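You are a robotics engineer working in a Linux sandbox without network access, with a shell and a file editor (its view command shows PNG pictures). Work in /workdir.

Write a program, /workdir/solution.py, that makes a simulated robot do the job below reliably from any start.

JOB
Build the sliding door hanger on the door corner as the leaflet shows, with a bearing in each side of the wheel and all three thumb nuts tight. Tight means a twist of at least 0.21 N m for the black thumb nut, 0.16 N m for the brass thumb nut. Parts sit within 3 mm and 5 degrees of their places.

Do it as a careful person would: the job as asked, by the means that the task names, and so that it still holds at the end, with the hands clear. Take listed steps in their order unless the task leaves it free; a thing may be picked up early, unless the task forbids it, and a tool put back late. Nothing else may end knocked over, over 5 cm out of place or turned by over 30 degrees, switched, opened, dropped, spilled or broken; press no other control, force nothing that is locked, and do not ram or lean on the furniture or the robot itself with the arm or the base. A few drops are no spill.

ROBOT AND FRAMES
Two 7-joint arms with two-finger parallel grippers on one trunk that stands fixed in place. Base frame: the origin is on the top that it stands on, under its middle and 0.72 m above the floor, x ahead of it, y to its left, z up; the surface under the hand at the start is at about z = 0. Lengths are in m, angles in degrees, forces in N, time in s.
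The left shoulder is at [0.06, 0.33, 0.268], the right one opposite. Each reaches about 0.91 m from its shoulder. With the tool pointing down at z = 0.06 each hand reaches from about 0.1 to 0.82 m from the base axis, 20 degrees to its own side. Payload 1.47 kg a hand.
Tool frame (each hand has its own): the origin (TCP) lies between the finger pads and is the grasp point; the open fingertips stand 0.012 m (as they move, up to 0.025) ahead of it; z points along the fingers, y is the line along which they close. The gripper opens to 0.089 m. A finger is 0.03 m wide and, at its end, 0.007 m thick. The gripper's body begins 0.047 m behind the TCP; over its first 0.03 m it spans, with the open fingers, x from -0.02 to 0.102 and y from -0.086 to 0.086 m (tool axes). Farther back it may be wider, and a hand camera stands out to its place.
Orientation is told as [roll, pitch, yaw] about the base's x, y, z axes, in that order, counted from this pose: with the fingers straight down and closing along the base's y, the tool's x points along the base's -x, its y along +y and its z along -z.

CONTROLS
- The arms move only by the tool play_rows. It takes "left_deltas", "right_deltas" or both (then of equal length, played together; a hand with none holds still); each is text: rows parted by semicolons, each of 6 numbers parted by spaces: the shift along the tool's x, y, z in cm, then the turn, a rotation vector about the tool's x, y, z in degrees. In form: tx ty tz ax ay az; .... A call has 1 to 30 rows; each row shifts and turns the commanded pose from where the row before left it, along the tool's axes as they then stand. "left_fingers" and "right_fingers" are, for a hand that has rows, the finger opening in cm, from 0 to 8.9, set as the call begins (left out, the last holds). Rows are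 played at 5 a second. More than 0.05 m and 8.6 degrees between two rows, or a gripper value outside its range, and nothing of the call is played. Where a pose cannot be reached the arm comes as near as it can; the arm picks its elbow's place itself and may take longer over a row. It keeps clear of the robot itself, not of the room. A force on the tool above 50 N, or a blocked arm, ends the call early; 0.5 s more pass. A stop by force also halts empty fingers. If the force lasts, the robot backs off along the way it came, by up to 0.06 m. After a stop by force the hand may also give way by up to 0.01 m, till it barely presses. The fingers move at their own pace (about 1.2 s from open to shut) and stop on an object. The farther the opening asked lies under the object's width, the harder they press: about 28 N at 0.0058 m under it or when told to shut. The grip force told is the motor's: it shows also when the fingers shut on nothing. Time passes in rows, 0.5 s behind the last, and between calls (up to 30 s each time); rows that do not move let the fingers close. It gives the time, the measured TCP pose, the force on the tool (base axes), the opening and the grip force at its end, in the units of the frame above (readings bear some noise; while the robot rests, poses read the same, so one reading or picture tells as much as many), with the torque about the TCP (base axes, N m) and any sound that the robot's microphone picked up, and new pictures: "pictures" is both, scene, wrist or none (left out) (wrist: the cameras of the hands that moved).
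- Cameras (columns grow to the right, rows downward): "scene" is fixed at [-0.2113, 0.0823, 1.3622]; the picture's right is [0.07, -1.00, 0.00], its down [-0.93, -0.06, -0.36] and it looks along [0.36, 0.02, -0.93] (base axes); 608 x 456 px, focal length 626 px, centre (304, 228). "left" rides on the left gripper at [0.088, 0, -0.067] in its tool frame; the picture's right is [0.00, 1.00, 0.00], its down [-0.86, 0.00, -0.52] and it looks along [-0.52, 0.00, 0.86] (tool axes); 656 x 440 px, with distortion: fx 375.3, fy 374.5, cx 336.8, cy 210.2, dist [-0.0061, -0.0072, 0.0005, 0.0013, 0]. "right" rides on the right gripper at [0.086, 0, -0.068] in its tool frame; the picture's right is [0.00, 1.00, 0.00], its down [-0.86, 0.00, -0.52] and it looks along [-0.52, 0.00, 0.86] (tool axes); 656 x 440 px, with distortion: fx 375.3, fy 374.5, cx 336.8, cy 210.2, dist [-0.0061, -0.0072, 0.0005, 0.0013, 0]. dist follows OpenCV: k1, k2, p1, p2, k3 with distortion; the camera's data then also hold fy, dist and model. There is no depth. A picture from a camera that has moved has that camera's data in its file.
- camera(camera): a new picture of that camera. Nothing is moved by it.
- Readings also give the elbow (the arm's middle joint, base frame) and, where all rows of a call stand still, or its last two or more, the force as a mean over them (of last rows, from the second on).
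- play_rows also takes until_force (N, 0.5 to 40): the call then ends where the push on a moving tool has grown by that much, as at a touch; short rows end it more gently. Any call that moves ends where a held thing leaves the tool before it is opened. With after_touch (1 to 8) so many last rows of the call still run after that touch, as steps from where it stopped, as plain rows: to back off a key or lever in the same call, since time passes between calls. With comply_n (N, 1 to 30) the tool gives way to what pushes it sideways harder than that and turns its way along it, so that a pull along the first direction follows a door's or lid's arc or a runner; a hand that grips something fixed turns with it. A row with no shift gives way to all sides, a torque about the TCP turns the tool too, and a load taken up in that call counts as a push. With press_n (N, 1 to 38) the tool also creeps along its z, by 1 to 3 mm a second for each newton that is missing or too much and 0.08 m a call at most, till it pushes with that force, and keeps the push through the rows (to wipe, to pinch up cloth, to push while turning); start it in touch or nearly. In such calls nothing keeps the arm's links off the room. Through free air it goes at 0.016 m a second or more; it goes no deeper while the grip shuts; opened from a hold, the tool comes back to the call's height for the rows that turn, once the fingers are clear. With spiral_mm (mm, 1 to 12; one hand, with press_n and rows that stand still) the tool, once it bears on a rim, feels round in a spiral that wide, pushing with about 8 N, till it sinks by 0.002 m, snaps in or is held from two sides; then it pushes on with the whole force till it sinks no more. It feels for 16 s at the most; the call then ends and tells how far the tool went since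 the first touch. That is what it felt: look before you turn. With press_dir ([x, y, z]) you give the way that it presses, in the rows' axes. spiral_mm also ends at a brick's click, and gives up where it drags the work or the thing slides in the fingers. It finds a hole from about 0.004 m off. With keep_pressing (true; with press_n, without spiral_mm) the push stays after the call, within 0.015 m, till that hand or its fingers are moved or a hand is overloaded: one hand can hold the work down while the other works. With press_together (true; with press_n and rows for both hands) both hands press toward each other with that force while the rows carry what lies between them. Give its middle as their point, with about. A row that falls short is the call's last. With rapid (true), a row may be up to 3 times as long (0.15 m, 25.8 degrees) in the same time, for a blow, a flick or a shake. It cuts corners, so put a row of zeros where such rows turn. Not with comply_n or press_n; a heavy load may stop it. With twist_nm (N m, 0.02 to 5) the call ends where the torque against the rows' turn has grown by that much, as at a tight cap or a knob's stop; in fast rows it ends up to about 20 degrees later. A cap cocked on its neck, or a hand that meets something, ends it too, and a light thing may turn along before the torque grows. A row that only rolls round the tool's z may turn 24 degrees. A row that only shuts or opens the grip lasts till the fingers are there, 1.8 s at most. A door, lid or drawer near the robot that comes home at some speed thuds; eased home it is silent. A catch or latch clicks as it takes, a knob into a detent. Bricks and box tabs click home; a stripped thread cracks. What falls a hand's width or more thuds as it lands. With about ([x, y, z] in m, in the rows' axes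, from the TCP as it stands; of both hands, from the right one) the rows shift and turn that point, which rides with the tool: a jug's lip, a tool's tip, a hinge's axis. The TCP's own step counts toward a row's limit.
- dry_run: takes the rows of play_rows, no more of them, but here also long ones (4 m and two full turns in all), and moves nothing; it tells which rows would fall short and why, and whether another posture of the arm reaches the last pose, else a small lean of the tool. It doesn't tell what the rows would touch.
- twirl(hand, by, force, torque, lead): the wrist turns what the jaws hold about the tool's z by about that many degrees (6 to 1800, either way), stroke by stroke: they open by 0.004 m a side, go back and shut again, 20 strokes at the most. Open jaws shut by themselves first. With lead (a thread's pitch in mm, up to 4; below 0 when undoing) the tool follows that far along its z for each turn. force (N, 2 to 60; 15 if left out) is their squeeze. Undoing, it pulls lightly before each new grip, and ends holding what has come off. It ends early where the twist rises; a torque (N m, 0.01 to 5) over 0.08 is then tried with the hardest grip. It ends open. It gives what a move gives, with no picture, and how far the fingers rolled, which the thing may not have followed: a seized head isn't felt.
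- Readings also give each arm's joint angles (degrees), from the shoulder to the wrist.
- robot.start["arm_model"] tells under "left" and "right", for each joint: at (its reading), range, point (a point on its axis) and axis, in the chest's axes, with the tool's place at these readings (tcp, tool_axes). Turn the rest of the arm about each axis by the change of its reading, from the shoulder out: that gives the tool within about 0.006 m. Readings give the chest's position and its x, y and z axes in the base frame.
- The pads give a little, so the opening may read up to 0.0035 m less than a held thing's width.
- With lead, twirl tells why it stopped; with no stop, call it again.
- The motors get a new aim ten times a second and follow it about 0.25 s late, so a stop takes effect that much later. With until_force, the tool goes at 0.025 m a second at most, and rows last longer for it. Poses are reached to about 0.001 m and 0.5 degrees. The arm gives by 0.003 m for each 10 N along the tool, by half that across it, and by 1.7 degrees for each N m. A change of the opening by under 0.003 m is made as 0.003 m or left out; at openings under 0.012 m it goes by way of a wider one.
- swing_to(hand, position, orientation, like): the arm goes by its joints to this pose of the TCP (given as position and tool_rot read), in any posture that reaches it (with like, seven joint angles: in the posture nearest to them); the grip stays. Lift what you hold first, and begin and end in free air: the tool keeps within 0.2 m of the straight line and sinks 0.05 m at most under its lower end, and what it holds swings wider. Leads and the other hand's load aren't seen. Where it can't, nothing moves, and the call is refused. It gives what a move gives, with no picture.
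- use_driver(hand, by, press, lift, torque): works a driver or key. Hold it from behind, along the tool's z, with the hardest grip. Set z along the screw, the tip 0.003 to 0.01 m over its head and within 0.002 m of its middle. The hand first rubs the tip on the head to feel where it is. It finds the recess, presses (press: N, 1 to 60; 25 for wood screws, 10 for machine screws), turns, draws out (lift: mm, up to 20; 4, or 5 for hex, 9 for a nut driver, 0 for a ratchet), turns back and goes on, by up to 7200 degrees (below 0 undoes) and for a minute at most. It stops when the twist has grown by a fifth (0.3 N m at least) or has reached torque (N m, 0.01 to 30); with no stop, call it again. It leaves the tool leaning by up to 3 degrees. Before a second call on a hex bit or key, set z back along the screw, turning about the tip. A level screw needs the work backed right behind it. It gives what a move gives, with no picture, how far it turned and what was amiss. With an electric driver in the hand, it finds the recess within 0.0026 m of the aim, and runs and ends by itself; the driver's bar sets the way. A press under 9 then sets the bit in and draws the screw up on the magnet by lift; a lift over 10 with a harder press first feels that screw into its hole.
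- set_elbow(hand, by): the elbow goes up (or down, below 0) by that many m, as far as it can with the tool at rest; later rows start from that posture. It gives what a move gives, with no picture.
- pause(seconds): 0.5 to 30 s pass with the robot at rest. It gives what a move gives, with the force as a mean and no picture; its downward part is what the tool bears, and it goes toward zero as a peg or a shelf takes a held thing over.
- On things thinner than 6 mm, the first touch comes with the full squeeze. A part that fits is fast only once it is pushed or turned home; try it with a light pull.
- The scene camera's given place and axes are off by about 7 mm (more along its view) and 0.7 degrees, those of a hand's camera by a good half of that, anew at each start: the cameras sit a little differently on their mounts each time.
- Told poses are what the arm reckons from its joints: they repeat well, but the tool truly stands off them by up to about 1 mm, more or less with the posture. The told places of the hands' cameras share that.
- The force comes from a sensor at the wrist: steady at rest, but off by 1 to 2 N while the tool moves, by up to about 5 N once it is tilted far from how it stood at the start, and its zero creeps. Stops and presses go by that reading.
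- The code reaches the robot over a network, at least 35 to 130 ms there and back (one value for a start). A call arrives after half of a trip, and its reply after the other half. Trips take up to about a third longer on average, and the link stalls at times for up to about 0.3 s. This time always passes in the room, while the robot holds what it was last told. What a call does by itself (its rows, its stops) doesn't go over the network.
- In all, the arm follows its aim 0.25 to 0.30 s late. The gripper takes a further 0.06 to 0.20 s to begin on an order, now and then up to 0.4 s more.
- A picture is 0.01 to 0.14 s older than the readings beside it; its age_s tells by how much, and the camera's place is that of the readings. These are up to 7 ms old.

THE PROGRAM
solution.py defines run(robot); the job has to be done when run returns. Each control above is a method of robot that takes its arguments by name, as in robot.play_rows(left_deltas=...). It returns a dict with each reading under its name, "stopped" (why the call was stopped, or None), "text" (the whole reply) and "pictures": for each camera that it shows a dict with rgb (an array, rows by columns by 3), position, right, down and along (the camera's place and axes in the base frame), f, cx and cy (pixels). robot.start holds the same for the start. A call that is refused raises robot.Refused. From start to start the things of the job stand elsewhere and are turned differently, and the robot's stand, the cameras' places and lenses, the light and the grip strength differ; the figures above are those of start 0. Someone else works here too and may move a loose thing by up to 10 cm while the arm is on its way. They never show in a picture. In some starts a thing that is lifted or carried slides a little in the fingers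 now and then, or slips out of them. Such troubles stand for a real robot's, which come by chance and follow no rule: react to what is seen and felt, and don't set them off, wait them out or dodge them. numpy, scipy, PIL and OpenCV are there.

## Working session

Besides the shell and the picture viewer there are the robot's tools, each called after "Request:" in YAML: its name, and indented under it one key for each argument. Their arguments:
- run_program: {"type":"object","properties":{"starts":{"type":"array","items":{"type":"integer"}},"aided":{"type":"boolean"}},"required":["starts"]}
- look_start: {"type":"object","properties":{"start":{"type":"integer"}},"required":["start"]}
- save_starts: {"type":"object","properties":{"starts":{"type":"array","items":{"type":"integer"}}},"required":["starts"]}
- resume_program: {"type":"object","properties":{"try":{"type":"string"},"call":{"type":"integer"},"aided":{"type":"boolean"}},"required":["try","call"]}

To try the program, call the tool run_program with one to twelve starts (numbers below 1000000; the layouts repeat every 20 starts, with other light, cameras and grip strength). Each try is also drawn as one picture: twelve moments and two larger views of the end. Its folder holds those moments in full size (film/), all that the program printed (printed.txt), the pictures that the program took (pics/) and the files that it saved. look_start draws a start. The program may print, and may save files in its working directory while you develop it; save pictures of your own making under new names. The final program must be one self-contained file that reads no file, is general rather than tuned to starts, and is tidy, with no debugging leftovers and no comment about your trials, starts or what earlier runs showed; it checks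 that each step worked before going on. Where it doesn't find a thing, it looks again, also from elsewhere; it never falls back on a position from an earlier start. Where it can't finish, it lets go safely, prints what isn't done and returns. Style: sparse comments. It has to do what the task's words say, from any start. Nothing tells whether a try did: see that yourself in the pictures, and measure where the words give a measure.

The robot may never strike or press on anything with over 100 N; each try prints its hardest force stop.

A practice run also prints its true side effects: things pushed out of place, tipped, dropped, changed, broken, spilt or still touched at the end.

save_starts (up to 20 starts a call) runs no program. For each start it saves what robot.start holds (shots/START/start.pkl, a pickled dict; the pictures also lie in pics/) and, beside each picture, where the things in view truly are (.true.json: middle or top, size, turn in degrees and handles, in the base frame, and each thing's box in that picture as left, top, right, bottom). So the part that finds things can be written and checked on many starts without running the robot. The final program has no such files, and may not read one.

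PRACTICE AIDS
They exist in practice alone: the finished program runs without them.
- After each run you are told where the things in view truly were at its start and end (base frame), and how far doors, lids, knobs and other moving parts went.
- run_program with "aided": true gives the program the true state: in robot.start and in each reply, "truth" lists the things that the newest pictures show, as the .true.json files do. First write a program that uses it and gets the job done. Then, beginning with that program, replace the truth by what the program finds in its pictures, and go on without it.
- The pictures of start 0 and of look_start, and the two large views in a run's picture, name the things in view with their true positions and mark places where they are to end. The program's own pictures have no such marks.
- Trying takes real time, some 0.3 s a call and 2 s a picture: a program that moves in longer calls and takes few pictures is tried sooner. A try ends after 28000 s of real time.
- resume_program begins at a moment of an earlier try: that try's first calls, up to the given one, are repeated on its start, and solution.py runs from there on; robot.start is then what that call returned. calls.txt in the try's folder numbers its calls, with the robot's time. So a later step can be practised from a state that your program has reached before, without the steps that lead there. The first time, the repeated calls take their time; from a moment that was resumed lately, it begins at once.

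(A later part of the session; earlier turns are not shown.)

```bash
cd /workdir; cat src/00_head.py src/10_shapes.py; cat src/20_view.py
```

```text
"""Builds the sliding door hanger on the door corner, guided by the two wrist cameras."""
from dataclasses import dataclass, replace

import cv2
import numpy as np
from scipy.spatial.transform import Rotation

UP = np.array([0.0, 0.0, 1.0])
FINGERS_DOWN = np.diag([-1.0, 1.0, -1.0])
SHOULDER = {"right": np.array([0.06, -0.33, 0.268]), "left": np.array([0.06, 0.33, 0.268])}

# The fixture's frame: origin under the hex pocket, x across the board, y toward the door.
BOARD_TOP, DOOR_TOP, POST_TOP, POCKET_FLOOR, WHEEL_TOP = 0.018, 0.053, 0.073, 0.013, 0.0425
BOARD = (-0.070, 0.125, -0.065, 0.275)
DOOR, PANEL, PANEL_TOP = (-0.050, 0.120, 0.075, 0.265), (0.050, 0.120, 0.175, 0.265), 0.041
BENCH, WALL = (-0.45, 0.29, -0.525, 0.745), 0.43
POSTS = (0.0, 0.115, 0.195)
SCREWS = ((-0.056, -0.051), (0.112, -0.051), (0.111, 0.053), (-0.057, 0.257))
LEAFLET_LEAN, LEAFLET_HALF, LEAFLET_TOP, LEAFLET_DEPTH = 28.0, 0.21, 0.265, 0.195
TRAY_TOP, PEG_SEAT, REST_TOP = 0.012, 0.0228, 0.018


def turn(axis, degrees):
    return Rotation.from_euler(axis, degrees, degrees=True).as_matrix()


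def spin(vector):
    return Rotation.from_rotvec(vector).as_matrix()


def wrap(angle, period=360.0):
    return (angle + period / 2) % period - period / 2


def bearing_of(vector):
    return float(np.degrees(np.arctan2(vector[1], vector[0])))


def within(points, bounds, margin=0.0):
    x, y = np.asarray(points)[..., 0], np.asarray(points)[..., 1]
    return (x > bounds[0] - margin) & (x < bounds[1] + margin) & (y > bounds[2] - margin) & (y < bounds[3] + margin)


def tip_length(opening):
    """How far the fingertips stand ahead of the TCP."""
    return float(np.interp(opening, [0, 0.012, 0.026, 0.035, 0.05, 0.07, 0.089],
                           [0.0245, 0.0252, 0.0251, 0.0247, 0.0228, 0.0186, 0.0123]))


@dataclass
class Pose:
    at: np.ndarray
    axes: np.ndarray

    def __call__(self, points):
        return np.asarray(points) @ self.axes.T + self.at

    def __matmul__(self, other):
        return Pose(self(other.at), self.axes @ other.axes)

    def inverse(self):
        return Pose(-self.axes.T @ self.at, self.axes.T)

    def shifted(self, by):
        return Pose(self.at + by, self.axes)

    @property
    def yaw(self):
        return bearing_of(self.axes[:, 1]) - 90.0

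    @property
    def tilt(self):
        return float(np.degrees(np.arccos(min(1.0, abs(self.axes[2, 2])))))


def level(x, y, z, yaw=0.0):
    return Pose(np.array([x, y, z], float), turn("z", yaw))


# ---- Edge models: rows of point, tangent, surface normal and a flag

OUTLINE, FROM_BELOW = 1.0, -1.0  # edges that show only as a round wall's outline, or only with the underside


def edges(points, tangents, normals, flag=0.0):
    return np.c_[points, np.broadcast_to(tangents, points.shape),
                 np.broadcast_to(normals, points.shape), np.full(len(points), flag)]


def ring(radius, z, count=24, foot=False, centre=(0.0, 0.0)):
    angle = np.arange(count) * 2 * np.pi / count
    out = np.c_[np.cos(angle), np.sin(angle), np.zeros(count)]
    return edges(out * radius + [*centre, z], np.cross(UP, out), out if foot else UP)


def wall(radius, heights):
    rows = np.vstack([ring(radius, z, 24, foot=True) for z in heights])
    return edges(rows[:, :3], UP, rows[:, 6:9], OUTLINE)


def path(corners, z, spacing, foot=False):
    """Straight edges along corners that run anticlockwise round a body."""
    rows = []
    for a, b in zip(corners, corners[1:]):
        a, b = np.r_[a, z], np.r_[b, z]
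        length = np.linalg.norm(b - a)
        count = max(2, round(length / spacing))
        share = (np.arange(count)[:, None] + 0.5) / count
        along = (b - a) / length
        rows.append(edges(a + share * (b - a), along, np.cross(along, UP) if foot else UP))
    return np.vstack(rows)


def box(x0, x1, y0, y1):
    return [(x0, y0), (x1, y0), (x1, y1), (x0, y1), (x0, y0)]


def hexagon(across_flats):
    angle = np.radians(np.arange(7) * 60 + 60)
    return list(np.c_[np.cos(angle), np.sin(angle)] * across_flats / np.sqrt(3))


def fixture_edges():
    (x0, x1, y0, y1), (inner_x, _, inner_y, _) = DOOR, PANEL
    frame = [(x0, y0), (x1, y0), (x1, inner_y), (inner_x, inner_y), (inner_x, y1), (x0, y1), (x0, y0)]
    return np.vstack([path(box(*BOARD), BOARD_TOP, 0.012), path(box(*BOARD), 0.0, 0.024, foot=True),
                      path(frame, DOOR_TOP, 0.012), path(hexagon(0.0178), BOARD_TOP, 0.003)]
                     + [ring(0.004, BOARD_TOP, 10, centre=screw) for screw in SCREWS]
                     + [ring(0.0036, POST_TOP, 10, centre=(0, y)) for y in POSTS[1:]])


def bolt_edges():
    shoulder, foot = hexagon(0.0165), hexagon(0.017)
    from_below = np.vstack([path(shoulder, -0.0241, 0.005, foot=True), ring(0.0046, 0.0305, 10, foot=True)])
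    from_below[:, 9] = FROM_BELOW
    return np.vstack([path(shoulder, -0.0241, 0.0025), path(foot, -0.0305, 0.0025, foot=True), from_below,
                      wall(0.005, np.linspace(-0.018, 0.027, 14)), ring(0.0046, 0.0305, 14)])


def strap_edges():
    outline = box(-0.02, 0.02, -0.1225, 0.1225)
    return np.vstack([path(outline, 0.0025, 0.008), path(outline, -0.0025, 0.008, foot=True)]
                     + [ring(r, 0.0025, 16, centre=(0, y - 0.0975)) for r, y in zip((0.0055, 0.0045, 0.0045), POSTS)])


def leaflet_edges(rows_only=False):
    """The sheet's rim and printed panels, in a frame on the middle of its lower edge."""
    lines = [[(s, -0.2), (s, 0.2)] for s in (0.0, 0.0985, 0.187)]
    if not rows_only:
        lines += [[(0, y), (0.2, y)] for y in (-LEAFLET_HALF, 0.0995, LEAFLET_HALF)]
        lines += [[(0.1, y), (0.2, y)] for y in (-0.0015, -0.1025)] + [box(0.0125, 0.0835, -0.1865, -0.0675)]
    flat = np.vstack([path(line, 0.0, 0.03 if rows_only else 0.012) for line in lines])
    raised = turn("y", LEAFLET_LEAN - 90).T
    return edges(flat[:, :3] @ raised, flat[:, 3:6] @ raised, UP @ raised)


@dataclass(eq=False)
class Kind:
    """A sort of part; its frame lies in its middle, with z along its bore or shank."""
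    name: str
    colour: str
    radius: float
    height: float
    rim: float
    edges: np.ndarray
    stands_on: tuple = (0.0, TRAY_TOP)


def disc(name, colour, radius, height, rim, face_rings, **more):
    """A round part whose full width reaches down from its top by rim."""
    top = np.vstack([ring(r, height / 2, 28 if r > 0.007 else 14) for r in face_rings])
    underside, top_from_aside = top * [1, 1, -1, 1, 1, 1, 1, 1, -1, 1], ring(radius, height / 2, 28, True)
    underside[:28, 2], top_from_aside[:, 9] = height / 2 - rim, FROM_BELOW
    rows = np.vstack([top, ring(radius, height / 2 - rim, 28, True), underside, top_from_aside])
    return Kind(name, colour, radius, height, rim, rows, **more)


def washer(colour, radius, bore):
    """A thin disc, through which the lower rim of its bore shows."""
    kind = disc(f"{colour} washer", colour, radius, 0.003, 0.003, (radius, bore), stands_on=(PEG_SEAT, 0.0, TRAY_TOP))
    kind.edges = np.vstack([kind.edges, ring(bore, -0.0015, 14, foot=True) * [1, 1, 1, 1, 1, 1, -1, -1, 1, 1]])
    return kind


def thumb_nut(colour, radius, bore, collar):
    """A knurled head with a collar under it."""
    kind = disc(f"{colour} thumb nut", colour, radius, 0.012, 0.0083, (radius, bore))
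    kind.edges = np.vstack([kind.edges, ring(collar, -0.006, 18) * [1, 1, 1, 1, 1, 1, 1, 1, -1, 1]])
    return kind


BOLT = Kind("axle bolt", "steel", 0.005, 0.061, 0.061, bolt_edges())
BEARING = disc("bearing", "red", 0.013, 0.008, 0.0073, (0.01235, 0.0107, 0.0077, 0.00565))
WHEEL = disc("wheel", "black", 0.029, 0.022, 0.0205, (0.0286, 0.0142))
SPACER = disc("spacer", "steel", 0.009, 0.010, 0.009, (0.0086, 0.0056))
STRAP = Kind("strap", "black", 0.020, 0.005, 0.005, strap_edges(), (REST_TOP, 0.0))
BLACK_WASHER, BRASS_WASHER = washer("black", 0.01285, 0.0046), washer("brass", 0.01485, 0.0056)
NUTS = BLACK_NUT, BRASS_NUT = thumb_nut("black", 0.014, 0.0045, 0.0087), thumb_nut("brass", 0.016, 0.0055, 0.0105)
KINDS = (BOLT, BEARING, WHEEL, SPACER, STRAP, BLACK_WASHER, BRASS_WASHER, BLACK_NUT, BRASS_NUT)
FIXTURE_EDGES = fixture_edges()


# ---- Pictures and model fitting


class Eye:
    """What is learnt about one wrist camera: its told place on the tool, the error of that, zoom and colour cast."""

    def __init__(self, mount):
        self.mount = mount
        self.error = level(0, 0, 0)
        self.zoom = 1.0
        self.cast = np.zeros(2)


def told_place(picture):
    u, _, vt = np.linalg.svd(np.array([picture["right"], picture["down"], picture["along"]]).T)
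    return Pose(np.array(picture["position"], float), u @ vt)


class View:
    def __init__(self, picture, eye, opening, fixture=None):
        self.eye, self.opening, self.fixture, self.told = eye, opening, fixture, told_place(picture)
        self.told_lens = np.array([[picture["f"], 0, picture["cx"]],
                                   [0, picture.get("fy", picture["f"]), picture["cy"]], [0, 0, 1.0]])
        self.size = picture["rgb"].shape[1::-1]
        maps = cv2.initUndistortRectifyMap(self.told_lens, np.array(picture.get("dist", np.zeros(5))), None,
                                           self.told_lens, self.size, cv2.CV_32FC1)
        straight = cv2.remap(picture["rgb"], *maps, cv2.INTER_CUBIC, borderMode=cv2.BORDER_REPLICATE)
        self.image = cv2.GaussianBlur(straight.astype(np.float32), (0, 0), 0.7)
        self.mask_fingers(0.004 if fixture is None else 0.001)

    @property
    def tool(self):
        return self.told @ self.eye.mount.inverse()

    @property
    def camera(self):
        return self.told @ self.eye.error

    @property
    def lens(self):
        return self.told_lens * [self.eye.zoom, self.eye.zoom, 1]

    def project(self, points):
        q = self.camera.inverse()(points) @ self.lens.T
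        return q[..., :2] / np.maximum(q[..., 2:], 1e-3)

    def mask(self, corners):
        hull = cv2.convexHull(np.clip(self.project(corners), -20000, 20000).astype(np.int32))
        cv2.fillConvexPoly(self.usable, hull, 0)

    def mask_fingers(self, margin):
        self.cache = {}
        self.usable = np.zeros(self.size[::-1], np.uint8)
        self.usable[4:-4, 4:-4] = 1
        tip = tip_length(self.opening)
        for side in (-1, 1):
            self.mask(self.tool([(x, side * (self.opening / 2 + y), z)
                                 for x in (-0.015 - margin, 0.015 + margin)
                                 for y, z in ((-margin, tip + margin), (0.009 + margin, tip + margin),
                                              (-margin, tip - 0.06), (0.022 + margin, tip - 0.06))]))

    def behind_fixture(self, points):
        hidden, eye = np.zeros(len(points), bool), self.camera.at
        for bounds, top, depth in ((DOOR, DOOR_TOP, 0.014), (BOARD, BOARD_TOP, 0.006)) if self.fixture else ():
            crossing = eye + (points - eye) * (eye[2] - top) / np.maximum(eye[2] - points[:, 2:], 1e-3)
            hidden |= (points[:, 2] < top - depth) & within(self.fixture.inverse()(crossing), bounds)
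        return hidden

    def sample(self, image, pixels, smooth=True):
        grid = pixels.reshape(-1, pixels.shape[-2], 2).astype(np.float32)
        values = cv2.remap(image, grid, None, cv2.INTER_LINEAR if smooth else cv2.INTER_NEAREST)
        return values.reshape(pixels.shape[:-1] + image.shape[2:])

    def visible(self, model, pose):
        """The model's edge points that face this camera, with their pixels and the pixel directions across them."""
        points, tangents, normals = pose(model[:, :3]), model[:, 3:6] @ pose.axes.T, model[:, 6:9] @ pose.axes.T
        sight, is_outline = self.camera.at - points, model[:, 9] == OUTLINE
        keep = ((model[:, 9] != FROM_BELOW) | (sight @ pose.axes[:, 2] < 0)) & ~self.behind_fixture(points)
        sight -= is_outline[:, None] * tangents * (sight * tangents).sum(1, keepdims=True)
        facing = (sight * normals).sum(1) / np.linalg.norm(sight, axis=1)
        keep &= np.where(is_outline, np.abs(facing) < 0.131, facing > 0.03)
        points, tangents = points[keep], tangents[keep]
        pixels = self.project(points)
        along = self.project(points + 1e-4 * tangents) - pixels
        along /= np.linalg.norm(along, axis=1, keepdims=True) + 1e-12
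        return points, pixels, along[:, ::-1] * [1, -1]

    def nearest_edges(self, model, pose, reach):
        """Model points in view, the edge pixel found across each, that direction and the edge's contrast."""
        points, pixels, across = self.visible(model, pose)
        keep = self.sample(self.usable, pixels, False) > 0 if len(points) else []
        points, pixels, across = points[keep], pixels[keep], across[keep]
        if not len(points):
            return points, pixels, across, np.zeros(0)
        steps = np.arange(-reach - 1, reach + 1.01, 0.5)
        line = pixels[:, None] + across[:, None] * steps[:, None]
        along = across[:, None, ::-1] * [1, -1]
        profile = sum(self.sample(self.image, line + k * along) for k in (-1, 0, 1)) / 3
        slope = np.linalg.norm(profile[:, 2:] - profile[:, :-2], axis=2)
        steps = steps[1:-1]
        before, here, after = slope[:, :-2], slope[:, 1:-1], slope[:, 2:]
        contrast = here / (profile[:, 2:-2].mean(2) + 25) * ((here >= before) & (here > after))
        best = np.argmax(np.sqrt(contrast) * np.exp(-0.7 * (steps[1:-1] / reach) ** 2), 1)
        pick = np.arange(len(points)), best
        bend = np.minimum(before[pick] - 2 * here[pick] + after[pick], -1e-6)
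        offset = steps[best + 1] + 0.5 * np.clip(0.5 * (before[pick] - after[pick]) / bend, -1, 1)
        return points, pixels + across * offset[:, None], across, contrast[pick]

    def edge_field(self, blur):
        """Edge direction as a doubled angle, scaled by a saturating contrast."""
        if blur not in self.cache:
            log = np.log(self.image + 25)
            gx, gy = (cv2.Sobel(log, cv2.CV_32F, *order, scale=1 / 8) for order in ((1, 0), (0, 1)))
            field = np.dstack([(gx * gx - gy * gy).sum(2), (2 * gx * gy).sum(2)])
            field /= (gx * gx + gy * gy).sum(2)[..., None] + 0.05 ** 2
            self.cache[blur] = cv2.GaussianBlur(field * self.usable[..., None], (0, 0), blur)
        return self.cache[blur]

    def chroma(self):
        log = np.log(self.image + 8)
        return log[..., 0] - log[..., 1] - self.eye.cast[0], log[..., 1] - log[..., 2] - self.eye.cast[1]

    def colour(self, name):
        """How much each pixel looks like the named material, from 0 to 1."""
        if name not in self.cache:
            def ramp(value, low, high):
                return np.clip((value - low) / (high - low), 0, 1)
            red, yellow = self.chroma()
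            light = self.image.max(2)
            black = ramp(light / np.percentile(light[self.usable > 0], 75), 0.62, 0.42) * ramp(red + yellow, 0.3, 0.15)
            wood = ramp(red + yellow, 0.08, 0.2)
            ground = cv2.medianBlur(np.clip(light, 0, 255).astype(np.uint8), 61) + 1.0
            maps = {"black": black, "wood": wood, "brass": ramp(yellow + 0.22 * (self.image[..., 1] > 240), 0.36, 0.52),
                    "red": ramp(red - yellow, 0.12, 0.3),
                    "steel": ramp(np.abs(light / ground - 1), 0.1, 0.25) * (1 - wood)}
            self.cache.update({key: np.round(value * 255).astype(np.uint8) for key, value in maps.items()})
        return self.cache[name]


def fit(views, model, pose, slack, reaches=(4, 2.5, 1.5, 1.5), frame=np.eye(3), eye_slack=None):
    """Move the model onto the picture edges; slack is the play along (m) and about (rad) the frame's axes."""
    slack = np.r_[slack, np.zeros(7) if eye_slack is None else eye_slack]
    moved = np.zeros(13)
    for reach in reaches:
        rows, misses, weights = [], [], []
        for view in views:
            points, found, across, contrast = view.nearest_edges(model, pose, reach)
            camera = view.camera
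            q = camera.inverse()(points)
            pull = across * view.lens.diagonal()[:2] / q[:, 2:]
            pull = np.c_[pull, -(pull * q[:, :2]).sum(1) / q[:, 2]]
            world = pull @ camera.axes.T
            rows.append(np.c_[world @ frame, np.cross(points - pose.at, world) @ frame,
                              -pull, -np.cross(q, pull), -pull[:, 2] * q[:, 2]] * slack)
            misses.append(((found - view.project(points)) * across).sum(1))
            weights.append(np.clip((contrast - 0.02) / 0.08, 0, 1))
        rows, misses, weights = np.vstack(rows), np.concatenate(misses), np.concatenate(weights)
        step = np.zeros(13)
        for spread in (1.0, 0.6, 0.35, 0.25, 0.25):
            trust = weights / (1 + ((misses - rows @ step) / (spread * reach)) ** 2) / 0.6 ** 2
            step = np.linalg.solve(rows.T * trust @ rows + np.eye(13), rows.T @ (trust * misses) - moved)
        moved += step
        step = step * slack
        pose = Pose(pose.at + frame @ step[:3], spin(frame @ step[3:6]) @ pose.axes)
        if eye_slack is not None:
            views[0].eye.error = views[0].eye.error @ Pose(step[6:9], spin(step[9:12]))
            views[0].eye.zoom *= 1 + step[12]
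    return pose


def support(views, model, pose):
    """The share of the model's edge points in view that lie on a picture edge, and how many are in view."""
    hits = []
    for view in views:
        points, found, _, contrast = view.nearest_edges(model, pose, 2)
        miss = np.linalg.norm(found - view.project(points), axis=1)
        allowed = np.hypot(0.85, 0.0003 * view.lens[0, 0] / np.linalg.norm(view.camera.at - pose.at))
        hits.append(np.clip((contrast - 0.02) / 0.05, 0, 1) * np.exp(-(miss / allowed) ** 2))
    hits = np.concatenate(hits)
    return hits.sum() / (len(hits) + 5), len(hits)


def lattice(x_reach, x_step, y_reach=None, y_step=None):
    spans = [np.arange(-round(reach / step), round(reach / step) + 1) * step
             for reach, step in ((x_reach, x_step), (y_reach or x_reach, y_step or x_step))]
    return np.stack(np.meshgrid(*spans, [0.0]), -1).reshape(-1, 3)


def scan(views, model, pose, shifts, blur=1.0):
    """The shifted pose that puts the model on the most edges, with its score."""
    total, count = np.zeros(len(shifts)), 20
    for view in views:
        points, _, across = view.visible(model, pose)
        if len(points):
            field = view.sample(view.edge_field(blur), view.project(shifts[:, None] + points))
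            doubled = np.c_[across[:, 0] ** 2 - across[:, 1] ** 2, 2 * across[:, 0] * across[:, 1]]
            total += (field * doubled).sum((1, 2))
            count += len(points)
    return total.max() / count, pose.shifted(shifts[total.argmax()])


class Map:
    """A level grid over part of the table, onto which the views are laid."""

    def __init__(self, x0=-0.06, x1=0.80, y0=-0.76, y1=0.76, cell=0.002):
        self.cell, self.corner = cell, np.array([x0, y0])
        self.xy = np.stack(np.meshgrid(np.arange(x0, x1, cell), np.arange(y0, y1, cell), indexing="ij"), -1)

    def blend(self, views, colour, z):
        total, weight = np.zeros((2, *self.xy.shape[:2]), np.float32)
        for view in views:
            camera = view.camera
            plane = np.array([[0, self.cell, 0], [self.cell, 0, 0], [*self.corner, z] - camera.at]).T
            warp = view.lens @ camera.axes.T @ plane
            both = cv2.warpPerspective(np.dstack([view.colour(colour), view.usable]), warp, self.xy.shape[1::-1],
                                       flags=cv2.INTER_LINEAR | cv2.WARP_INVERSE_MAP)
            offset = (self.xy - camera.at[:2]).astype(np.float32)
            steep = 1 / (1 + (offset ** 2).sum(2) / (camera.at[2] - z) ** 2)
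            ahead = offset @ camera.axes[:2, 2] + (z - camera.at[2]) * camera.axes[2, 2] > 0
            share = both[..., 1] * ahead * np.clip(steep - 0.2, 0, 1) ** 2
            total += share * both[..., 0] / 255
            weight += share
        return total / (weight + 0.01)

    def kernel(self, reach):
        span = np.arange(-round(reach / self.cell), round(reach / self.cell) + 1) * self.cell
        return np.stack(np.meshgrid(span, span, indexing="ij"), -1)

    def find_bar(self, image, half_size, rim, yaws):
        """The best place for a filled rectangle with an empty rim."""
        grid = self.kernel(np.hypot(*half_size) + 1.5 * rim)
        best = (-1.0, None)
        for yaw in yaws:
            beyond = (np.abs(grid @ turn("z", yaw)[:2, :2]) - half_size).max(2)
            inside, around = beyond <= 0, (beyond > 0) & (beyond < rim)
            score = cv2.filter2D(image, -1, (inside / inside.sum() - around / around.sum()).astype(np.float32))
            if score.max() > best[0]:
                best = (score.max(), level(*self.xy.reshape(-1, 2)[score.argmax()], 0, yaw))
        return best
```

```bash
cd /workdir; cat src/30_find.py; cat src/45_plan.py
```

```text
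# ---- Finding the things

SURE, CLEAR, DOUBTFUL = 0.55, 0.46, 0.33


def learn_cast(views):
    """Take the table top as neutral."""
    grid = Map(0.1, 0.62, -0.62, 0.62, 0.01).xy.reshape(-1, 2)
    samples = []
    for view in views:
        pixels = view.project(np.c_[grid, np.zeros(len(grid))])
        seen = (view.sample(view.usable, pixels, False) > 0) & (view.sample(view.image, pixels)[:, 1] > 80)
        samples.append(view.sample(np.dstack(view.chroma()), pixels)[seen])
    samples = np.vstack(samples)
    views[0].eye.cast += np.median(samples[samples.sum(1) < np.median(samples.sum(1))], axis=0)


def find_fixture(views):
    """A rough pose of the fixture, from its wooden board."""
    table = Map(cell=0.004)
    x0, x1, y0, y1 = BOARD
    score, middle = table.find_bar(table.blend(views, "wood", 0.025), np.array([x1 - x0, y1 - y0]) / 2, 0.016,
                                   range(-40, 41, 2))
    return middle @ level(-(x0 + x1) / 2, -(y0 + y1) / 2, 0)


def calibrate(views, fixture):
    """Fit the fixture and this camera's seat together."""
    for view in views:
        view.fixture = fixture
    return fit(views, FIXTURE_EDGES, fixture, [0.01, 0.01, 0, 0, 0, 0.03], (14, 12, 10, 8, 6, 5, 4, 3, 2, 2, 1.5),
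               eye_slack=[0.004, 0.004, 0.008] + [0.008] * 3 + [0.004])


def find_leaflet(views, fixture):
    rows, whole = leaflet_edges(rows_only=True), leaflet_edges()
    near = fixture.at[0] + BOARD[1]
    guesses = [scan(views, rows, level(near + 0.15, y, 0, yaw), lattice(0.145, 0.003, 0.1, 0.1))
               for y in (-0.2, 0.0, 0.2) for yaw in np.arange(-21, 22, 1.5)]
    guesses.sort(key=lambda guess: -guess[0])
    guesses = [scan(views, whole, pose, lattice(0.004, 0.002, 0.2, 0.002) @ pose.axes.T) for _, pose in guesses[:6]]
    pose = fit(views, whole, max(guesses, key=lambda guess: guess[0])[1], [0.01, 0.01, 0, 0, 0, 0.03])
    return pose, support(views, whole, pose)[0]


def leaflet_corners(leaflet):
    slope = np.tan(np.radians(LEAFLET_LEAN))
    return leaflet([(x, y, z) for y in (-LEAFLET_HALF, LEAFLET_HALF)
                    for x, z in ((0, 0), (LEAFLET_DEPTH, 0), (LEAFLET_TOP * slope, LEAFLET_TOP))])


@dataclass(eq=False)
class Part:
    kind: Kind
    pose: Pose
    score: float

    @property
    def floor(self):
        """The height of what it rests on."""
        low = self.pose(self.kind.edges[:, :3])[:, 2].min()
        if self.kind is STRAP:
            low = self.pose.at[2] - STRAP.height / 2 - STRAP.radius * abs(self.pose.axes[2, 0])
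        tops = (TRAY_TOP, BOARD_TOP, PANEL_TOP, DOOR_TOP, DOOR_TOP + STRAP.height)
        return max([0.0, low] + [top for top in tops if top < low + (0.002 if self.pose.tilt < 8 else 0.004)])

    def turned_over(self):
        """The pose in which a nut's head shows the same outline, with the collar on the other side."""
        offset = (self.kind.height - self.kind.rim) * (self.pose.tilt > 8)
        return self.pose @ Pose(UP * offset, turn("x", 180))

    def covers(self, points, margin):
        if self.kind is STRAP:
            return within(self.pose.inverse()(points), (-0.02, 0.02, -0.1225, 0.1225), margin)
        radius = 0.01 + 0.025 * (self.pose.tilt > 20) if self.kind is BOLT else self.kind.radius
        return np.linalg.norm((points - self.pose.at)[..., :2], axis=-1) < radius + margin


def facing(view, pose):
    """How many pixels a millimetre on the top face spans at the least; below 0 if the underside shows."""
    sight_line = view.camera.at - pose.at
    return 0.001 * view.lens[0, 0] * (sight_line @ pose.axes[:, 2]) / (sight_line @ sight_line)


def outline(view, kind, pose, grow):
    """Points round the part's outline as this view sees it, moved outward by grow."""
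    if kind is STRAP:
        return pose(path(box(-0.02 - grow, 0.02 + grow, -0.1225 - grow, 0.1225 + grow), 0.0, 0.02)[:, :3])
    if kind is BOLT:
        return pose(UP * np.linspace(-0.027, 0.027, 19)[:, None])
    if kind is BEARING:
        return pose(ring(0.0092 if grow < 0 else 0.014, np.sign(facing(view, pose)) * kind.height / 2)[:, :3])
    points, outward = pose(kind.edges[:, :3]), ring(1.0, 0.0)[:, :3]
    return points[np.argmax(view.project(points) @ outward[:, :2].T, axis=0)] + grow * outward @ view.camera.axes.T


def colour_share(views, colour, kind, pose, grow, if_unseen=0.0):
    total, count = 2.0 * 255 * if_unseen, 2.0
    for view in views:
        spots = outline(view, kind, pose, grow)
        pixels = view.project(spots)
        seen = (view.sample(view.usable, pixels, False) > 0) & ~view.behind_fixture(spots)
        weight = np.clip(4 * abs(facing(view, pose)) - 2, 0, 1) if kind is BEARING else 1.0
        shares = view.sample(view.colour(colour), pixels)
        if colour == "black" and grow > 0:  # a shadow is dark too, but less so than the part
            own = view.sample(view.image, view.project(outline(view, kind, pose, -grow)))
            shares = shares * (view.sample(view.image, pixels).mean(1) < 1.8 * np.median(own))
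        total += weight * shares[seen].sum()
        count += weight * seen.sum()
    return total / 255 / count


def colour_match(views, kind, pose):
    """How well the part's colour fills its outline and ends there."""
    if kind.colour == "steel":
        steel, black = (colour_share(views, colour, kind, pose, -0.002) for colour in ("steel", "black"))
        red = colour_share(views, "red", kind, pose, -0.001)
        return min(1.0, 4 * steel) * min(1.0, (3 if kind is BOLT else 2) * (1 - black)) * (1 - red) ** 2
    full = 0.8 if pose.tilt < 50 else 0.6
    inside = min(1.0, colour_share(views, kind.colour, kind, pose, -0.006 if kind is STRAP else -0.002, 0.45) / full)
    if kind is STRAP or (kind.colour == "black" and pose.at[2] > BOARD_TOP + WHEEL.height):
        return inside
    return inside * (1 - colour_share(views, kind.colour, kind, pose, 0.003)) ** 2


def settle(views, kind, pose, slack, reaches=(2.5, 2, 1.5), frame=np.eye(3)):
    pose = fit(views, kind.edges, pose, slack, reaches, frame)
    return Part(kind, pose, support(views, kind.edges, pose)[0])


def weighed(views, part):
    """The part with its score lowered for a wrong colour and for being barely or only partly in view."""
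    model, pose = part.kind.edges, part.pose
    counts = np.array([(support([view], model, pose)[1], len(view.visible(model, pose)[0])) for view in views])
    in_view = min(1.0, counts[:, 0].sum() / 70) * min(1.0, (counts[:, 0] / (0.8 * counts[:, 1] + 1)).max()) ** 2
    return Part(part.kind, pose, part.score * in_view * colour_match(views, part.kind, pose))


def surest(parts):
    """Of the parts that claim the same place, the surest."""
    kept = []
    for part in sorted(parts, key=lambda part: -part.score):
        if part.score > DOUBTFUL and not any(other.covers(part.pose.at, 0.004) for other in kept):
            kept.append(part)
    return kept


def floors(kind, point, fixture):
    """The heights on which a part may stand at this place."""
    local = fixture.inverse()(point)
    heights = [] if within(local, BOARD, -0.012) else list(kind.stands_on)
    if within(local, BOARD, 0.008) and not within(local, DOOR, -0.012):
        heights.append(BOARD_TOP)
    if within(local, DOOR, 0.012):
        heights += [PANEL_TOP, DOOR_TOP, DOOR_TOP + STRAP.height]
    if 0.012 < np.hypot(*local[:2]) < WHEEL.radius + 0.005:
        heights.append(WHEEL_TOP)
    return heights


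def best_views(views, point, count):
    def worth(view):
        seen = view.sample(view.usable, view.project(point + lattice(0.015, 0.015)), False).mean()
        return seen * (1 - view.behind_fixture(point[None])[0]) / np.linalg.norm(view.camera.at - point)
    return [view for view in sorted(views, key=worth, reverse=True)[:count] if worth(view) > 0]


def blobs(views, colour, table):
    """Places where something compact shows this colour."""
    found = []
    for z in (0.008, 0.023, 0.058):
        image = table.blend(views, colour, z)
        for radius in {"black": (0.014, 0.029), "brass": (0.015,)}.get(colour, (0.011,)):
            distance = np.linalg.norm(table.kernel(radius + 0.014), axis=2)
            inside, around = distance <= radius, (distance > radius + 0.004) & (distance < radius + 0.014)
            score = cv2.filter2D(image, -1, (inside / inside.sum() - around / around.sum()).astype(np.float32))
            peaks = (score >= cv2.dilate(score, np.ones((11, 11)))) & (score > {"red": 0.015, "steel": 0.12}.get(colour, 0.25))
            found += [(value, np.r_[xy, z]) for value, xy in zip(score[peaks], table.xy[peaks])]
    kept = []
    for _, point in sorted(found, key=lambda item: -item[0]):
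        if all(np.linalg.norm(point[:2] - other[:2]) > 0.014 for other in kept):
            kept.append(point)
    return kept


def standing(views, kind, point, fixture):
    step = 0.0006 + 0.003 * min(np.linalg.norm(view.camera.at - point) for view in views)
    turns = [turn("z", yaw) for yaw in ((0, 20, 40) if kind is BOLT else (0,))] + [turn("x", 180)] * (kind in NUTS)
    guesses = [scan(views, kind.edges, Pose(np.r_[point[:2], floor + kind.height / 2], axes), lattice(0.016, step))
               for floor in floors(kind, point, fixture) for axes in turns]
    pose = max(guesses, key=lambda guess: guess[0])[1]
    return settle(views, kind, pose, [0.003, 0.003, 0.0005, 0, 0, 0.3 if kind is BOLT else 0])


def tipped(views, kind, point, fixture):
    """The part lying, leaning or on its edge: a coarse search over all attitudes, then a fine one round the best."""
    tilts = (94,) if kind is BOLT else (15, 30, 45, 65, 90) + (115, 135, 155) * (kind in NUTS)
    step, reach = (10, 0.03) if kind is BOLT else (30, 0.012)
    guesses = []
    for floor in {min(floors(kind, point, fixture)), max(floors(kind, point, fixture))}:
        for axes in (turn("zyz", (30, tilt, heading)) for tilt in tilts for heading in range(0, 360, step)):
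            pose = Pose(np.r_[point[:2], floor - (kind.edges[:, :3] @ axes[2]).min()], axes)
            guesses.append(scan(views[:3], kind.edges, pose, lattice(reach, 0.003), 2.5))
    parts, nearby = [], np.vstack([lattice(0.004, 0.001) + UP * rise for rise in (-0.002, 0, 0.002)])
    for _, rough in sorted(guesses, key=lambda guess: -guess[0])[:5]:
        fine = [scan(views, kind.edges, Pose(rough.at, turn("z", share * step) @ rough.axes), nearby)
                for share in (-0.4, -0.2, 0, 0.2, 0.4)]
        pose = max(fine, key=lambda guess: guess[0])[1]
        parts.append(settle(views, kind, pose, [0.003] * 3 + [0.2] * 3, (4, 3, 2.5, 2, 1.5)))
    return max(parts, key=lambda part: part.score)


def sight(view, part):
    """The part as one close view shows it, near where it is thought to be."""
    kind, lean = part.kind, 0.05 if part.pose.tilt > 8 else 0.0
    if kind is STRAP:
        return settle([view], kind, part.pose, [0.003, 0.003, 0.0005, 0.01, 0.01, 0.03], (6, 4, 2.5, 1.5, 1.5))

    def best_of(poses):
        guesses = [scan([view], kind.edges, pose, lattice(0.005, 0.0004)) for pose in poses]
        slack = [0.002, 0.002, 0.0003, lean, lean, 0.1 if kind is BOLT else lean]
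        return settle([view], kind, max(guesses, key=lambda guess: guess[0])[1], slack)
    seen = best_of([part.pose @ level(0, 0, 0, yaw) for yaw in (range(-25, 35, 5) if kind is BOLT else (0,))])
    other = best_of([part.turned_over()]) if kind in NUTS else seen
    return other if other.score > seen.score + 0.06 else seen


def in_hand(view, held):
    """The held part's pose in the tool's frame; it may have sunk along the pads or turned between them."""
    kind, tool = held.kind, view.tool
    pose, roll = tool @ held.pose, 0.05 if kind is BOLT else 0.001

    def refit(guess, across, along, turned):
        return settle([view], kind, guess, [across, 0.0001, along, 0, turned, roll], (3, 2.5, 2, 1.5), tool.axes)
    sunk = scan([view], kind.edges, pose, -UP * np.arange(0, 0.02, 0.0003)[:, None])[1]
    seen = refit(pose, 0.0005, 0.0001, 0.002)
    for other in (refit(sunk, 0.0002, 0.001, 0.002), refit(pose, 0.001, 0.0005, 0.1)):
        if other.score > 1.25 * seen.score + 0.05:
            seen = other
    return Part(kind, tool.inverse() @ seen.pose, seen.score)


def on_post(view, kind, expected):
    """The part at its place, scored by its outer rims alone, since the post would pass for its bore."""
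    pose, rims = fit([view], kind.edges, expected, [0.0005, 0.0005, 0.002, 0, 0, 0], (5, 3, 2, 1.5)), kind.edges
    if kind not in (BOLT, STRAP):
        rims = rims[np.hypot(rims[:, 0], rims[:, 1]) > 0.7 * kind.radius]
    return Part(kind, pose, support([view], rims, pose)[0])


def find_strap(views, table):
    parts = []
    for floor in (REST_TOP, DOOR_TOP):
        _, middle = table.find_bar(table.blend(views, "black", floor + 0.003), (0.02, 0.1225), 0.012, range(0, 180, 3))
        near = best_views(views, middle.at + UP * floor, 6)
        for flip in (0, 180) if near else ():
            pose = middle @ level(0, 0, floor + STRAP.height / 2, flip)
            part = settle(near, STRAP, pose, [0.005, 0.005, 0.005, 0.05, 0.05, 0.1], (9, 7, 5, 3, 2, 1.5))
            middle_hole = support(near, STRAP.edges[-32:-16], part.pose)[0]
            parts.append(weighed(near, Part(STRAP, part.pose, part.score * (0.8 + 0.2 * middle_hole))))
    return sorted(parts, key=lambda part: -part.score)[:1]


def find_parts(views, table, fixture, tipped_kind=None):
    """All that looks like a part, the surest first; one kind may also be sought tipped over."""
    parts = find_strap(views, table)
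    for colour in ("black", "brass", "red", "steel"):
        for point in [point for point in blobs(views, colour, table) if within(fixture.inverse()(point), BENCH)][:40]:
            near = best_views(views, point, 5)
            kinds = [kind for kind in KINDS if kind.colour == colour and kind is not STRAP and near]
            found = [weighed(near, standing(near, kind, point, fixture)) for kind in kinds]
            if all(part.score < SURE for part in found):
                found += [weighed(near, tipped(near, kind, point, fixture)) for kind in kinds if kind is tipped_kind]
            parts += found
    return surest(parts)


# ---- Keeping clear of things

MARGINS = (0.001, 0.002, 0.004, 0.008, 0.016)


def hand_points(opening, width):
    """Points on the underside of the hand, with the space that the fingers sweep as they close to width."""
    def sheet(xs, ys, z):
        return [(x, side * y, z) for x in xs for y in ys for side in (-1, 1)]
    across, tip = np.linspace(-0.015, 0.015, 9), tip_length(width)
    return np.array(sheet(across, np.linspace(width / 2, opening / 2 + 0.007, 5), tip)
                    + sheet(across, [opening / 2 + 0.014], tip - 0.02)
                    + sheet(across, [opening / 2 + 0.024], tip - 0.045)
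                    + sheet(np.linspace(-0.022, 0.022, 6), np.linspace(0, 0.086, 11), -0.04)
                    + sheet(np.linspace(0.03, 0.104, 10), np.linspace(0, 0.05, 7), -0.04)
                    + sheet([-0.045, 0.115], np.linspace(0, 0.05, 4), -0.075) + sheet([-0.055, 0.07], [0, 0.05], -0.2))


class Terrain:
    """A height map of all that stands on the table."""

    def __init__(self, fixture, leaflet, wood, parts, bumps):
        self.map = Map()
        self.spots = spots = np.dstack([self.map.xy, np.zeros_like(wood)])
        local = fixture.inverse()(spots)
        layers = [TRAY_TOP * wood, BOARD_TOP * within(local, BOARD)]
        layers += [np.where(within(local, PANEL), PANEL_TOP, DOOR_TOP * within(local, DOOR))]
        layers += [1.0 * (local[..., 0] > WALL), TRAY_TOP * ~within(local, BENCH)]
        layers += [(POST_TOP + 0.001) * (np.hypot(local[..., 0], local[..., 1] - y) < 0.006) for y in POSTS[1:]]
        layers += [(2 * part.pose.at[2] - part.floor) * part.covers(spots, 0.0) for part in parts]
        layers += [bump[2] * (np.linalg.norm(self.map.xy - bump[:2], axis=2) < 0.003) for bump in bumps]
        if leaflet is not None:
            local = leaflet.inverse()(spots)
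            slope = np.clip((local[..., 0] + 0.006) / np.tan(np.radians(LEAFLET_LEAN)), 0, LEAFLET_TOP + 0.005)
            layers.append(slope * within(local, (0, LEAFLET_DEPTH, -LEAFLET_HALF, LEAFLET_HALF), 0.006))
        layers += [0.05 * (np.linalg.norm(self.map.xy - at[:2], axis=2) < 0.066)
                   for at in (*SHOULDER.values(), np.zeros(3))]
        self.heights = np.max(layers, axis=0).astype(np.float32)
        self.grown = {}

    def cells(self, points):
        cells = np.round((points[..., :2] - self.map.corner) / self.map.cell).astype(int)
        return tuple(np.moveaxis(np.clip(cells, 0, np.array(self.heights.shape) - 1), -1, 0))

    def headroom(self, points, margin):
        """How far the points stay above whatever lies within margin of them."""
        if margin not in self.grown:
            size = 2 * int(margin / self.map.cell) + 1
            self.grown[margin] = cv2.dilate(self.heights, cv2.getStructuringElement(cv2.MORPH_ELLIPSE, (size, size)))
        return np.min(points[:, 2] - self.grown[margin][self.cells(points)])

    def leeway(self, points):
        """The widest margin that the points keep from everything, 0 if they touch something."""
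        return max([0.0] + [margin for margin in MARGINS if self.headroom(points, margin) > -0.0001])

    def room(self, points, height):
        """How far each point lies from whatever rises above this height."""
        distances = cv2.distanceTransform((self.heights <= height).astype(np.uint8), cv2.DIST_L2, 5)
        return distances[self.cells(points)] * self.map.cell

    def free_spots(self, clearance):
        """Places on the bare table in front of the robot."""
        spots = self.spots[::10, ::10]
        return spots[within(spots, (0.17, 0.50, -0.50, 0.50)) & (self.room(spots, 0.0) > clearance)]

    def way_out(self, part):
        """The short slide that leaves the most room round a part's middle."""
        slides, height = np.vstack([ring(reach, 0.0)[:, :3] for reach in (0.01, 0.02, 0.035, 0.05)]), part.floor + 0.003
        swept = part.pose(part.kind.edges[:, :3]) + np.stack([slides / 2, slides])[:, :, None]
        blocked = (self.room(swept, height) == 0).mean((0, 2))
        return slides[np.argmax(self.room(part.pose.at + slides, height) - 0.2 * blocked)]


@dataclass
class Grasp:
    """The hand's yaw and lean, how far it holds the part off the pads' middle, and its opening on the way."""
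    yaw: float
    lean: float = 0.0
    shift: float = 0.0
    opening: float = 0.0


def fitting_bite(part, lean, bite):
    """Only the pegs leave room under a part, and leaning fingers need all of a low part's height."""
    if abs(part.floor - PEG_SEAT) < 0.003:
        return bite
    low = part.pose.at[2] - part.floor < 0.01 and part.kind is not STRAP
    return 0.0003 if (lean and low) or part.pose.tilt > 20 else max(bite, 0.0003)


def grasp_pose(part, grasp, bite):
    """The tool's pose with its lowest fingertip corner just above the floor; leaning, it holds near that corner."""
    kind, axes = part.kind, hand_pose((0, 0, 0), grasp.yaw, grasp.lean).axes
    aim = part.pose([0, 0, 0.015 if kind is BOLT and part.pose.tilt < 20 else 0])
    corner_height, slope = part.floor + fitting_bite(part, grasp.lean, bite), max(abs(axes[2, 0]), 1e-6)
    inset = (aim[2] - corner_height) * (0.45 / slope + 0.55 * slope)
    aim = aim + (np.sign(axes[2, 0]) * max(0.0, 0.015 - inset) + grasp.shift) * axes[:, 0]
    corner = aim[2] + tip_length(2 * kind.radius) * axes[2, 2] - 0.015 * slope
    return Pose(aim + axes[:, 2] * (corner_height - corner) / axes[2, 2], axes)


def square_grasps(part):
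    """The grasps in which the fingers close squarely on the part."""
    if part.kind is STRAP:
        yaws = part.pose.yaw + np.array([90, 270]) if abs(part.pose.axes[2, 0]) < 0.2 else ()
        leans = (-8, 8, -13, 13, -18, 18, -23, 23)
    elif part.pose.tilt < 8:
        yaws, leans = range(0, 360, 10), (-8, -15, -20, -25, -30, -34)
    else:
        yaws = bearing_of(part.pose.axes[:, 2]) + np.array([0, 180])
        leans = (-34, -30, -20, -10, 10, 20, 30, 40, 50, 55, 60)
    shifts = (0.0,) if part.kind in (BOLT, STRAP) else (0.0, -0.009, 0.009)
    return ([Grasp(yaw, 0, shift) for yaw in yaws for shift in shifts]
            + [Grasp(yaw, lean) for yaw in yaws for lean in leans])


def squared(kind, grip):
    """A part's pose in the tool's frame once the pads have shut on it."""
    pitch, _, yaw = Rotation.from_matrix(grip.axes).as_euler("YXZ", degrees=True)
    return Pose(grip.at * [1, 0, 1], turn("YZ", (pitch, 90 * round(yaw / 90) if kind is STRAP else yaw)))


def righting(kind, axis):
    """The hand's lean that best stands up a part with this axis in the tool's frame, and the tilt that remains."""
    options = []
    for side in (1,) if kind in (BOLT, *NUTS) else (1, -1):
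        wanted = np.degrees(np.arctan2(side * axis[0], -side * axis[2]))
        lean = np.clip(wanted, -34, 60 if kind is BOLT or wanted > 110 else 45)
        if kind is BOLT and abs(wanted - lean) > 10:
            lean = np.clip(wanted - 92 * np.sign(wanted), -34, 45)
        options.append((lean, abs(wanted - lean)))
    return min(options, key=lambda option: option[1])
```

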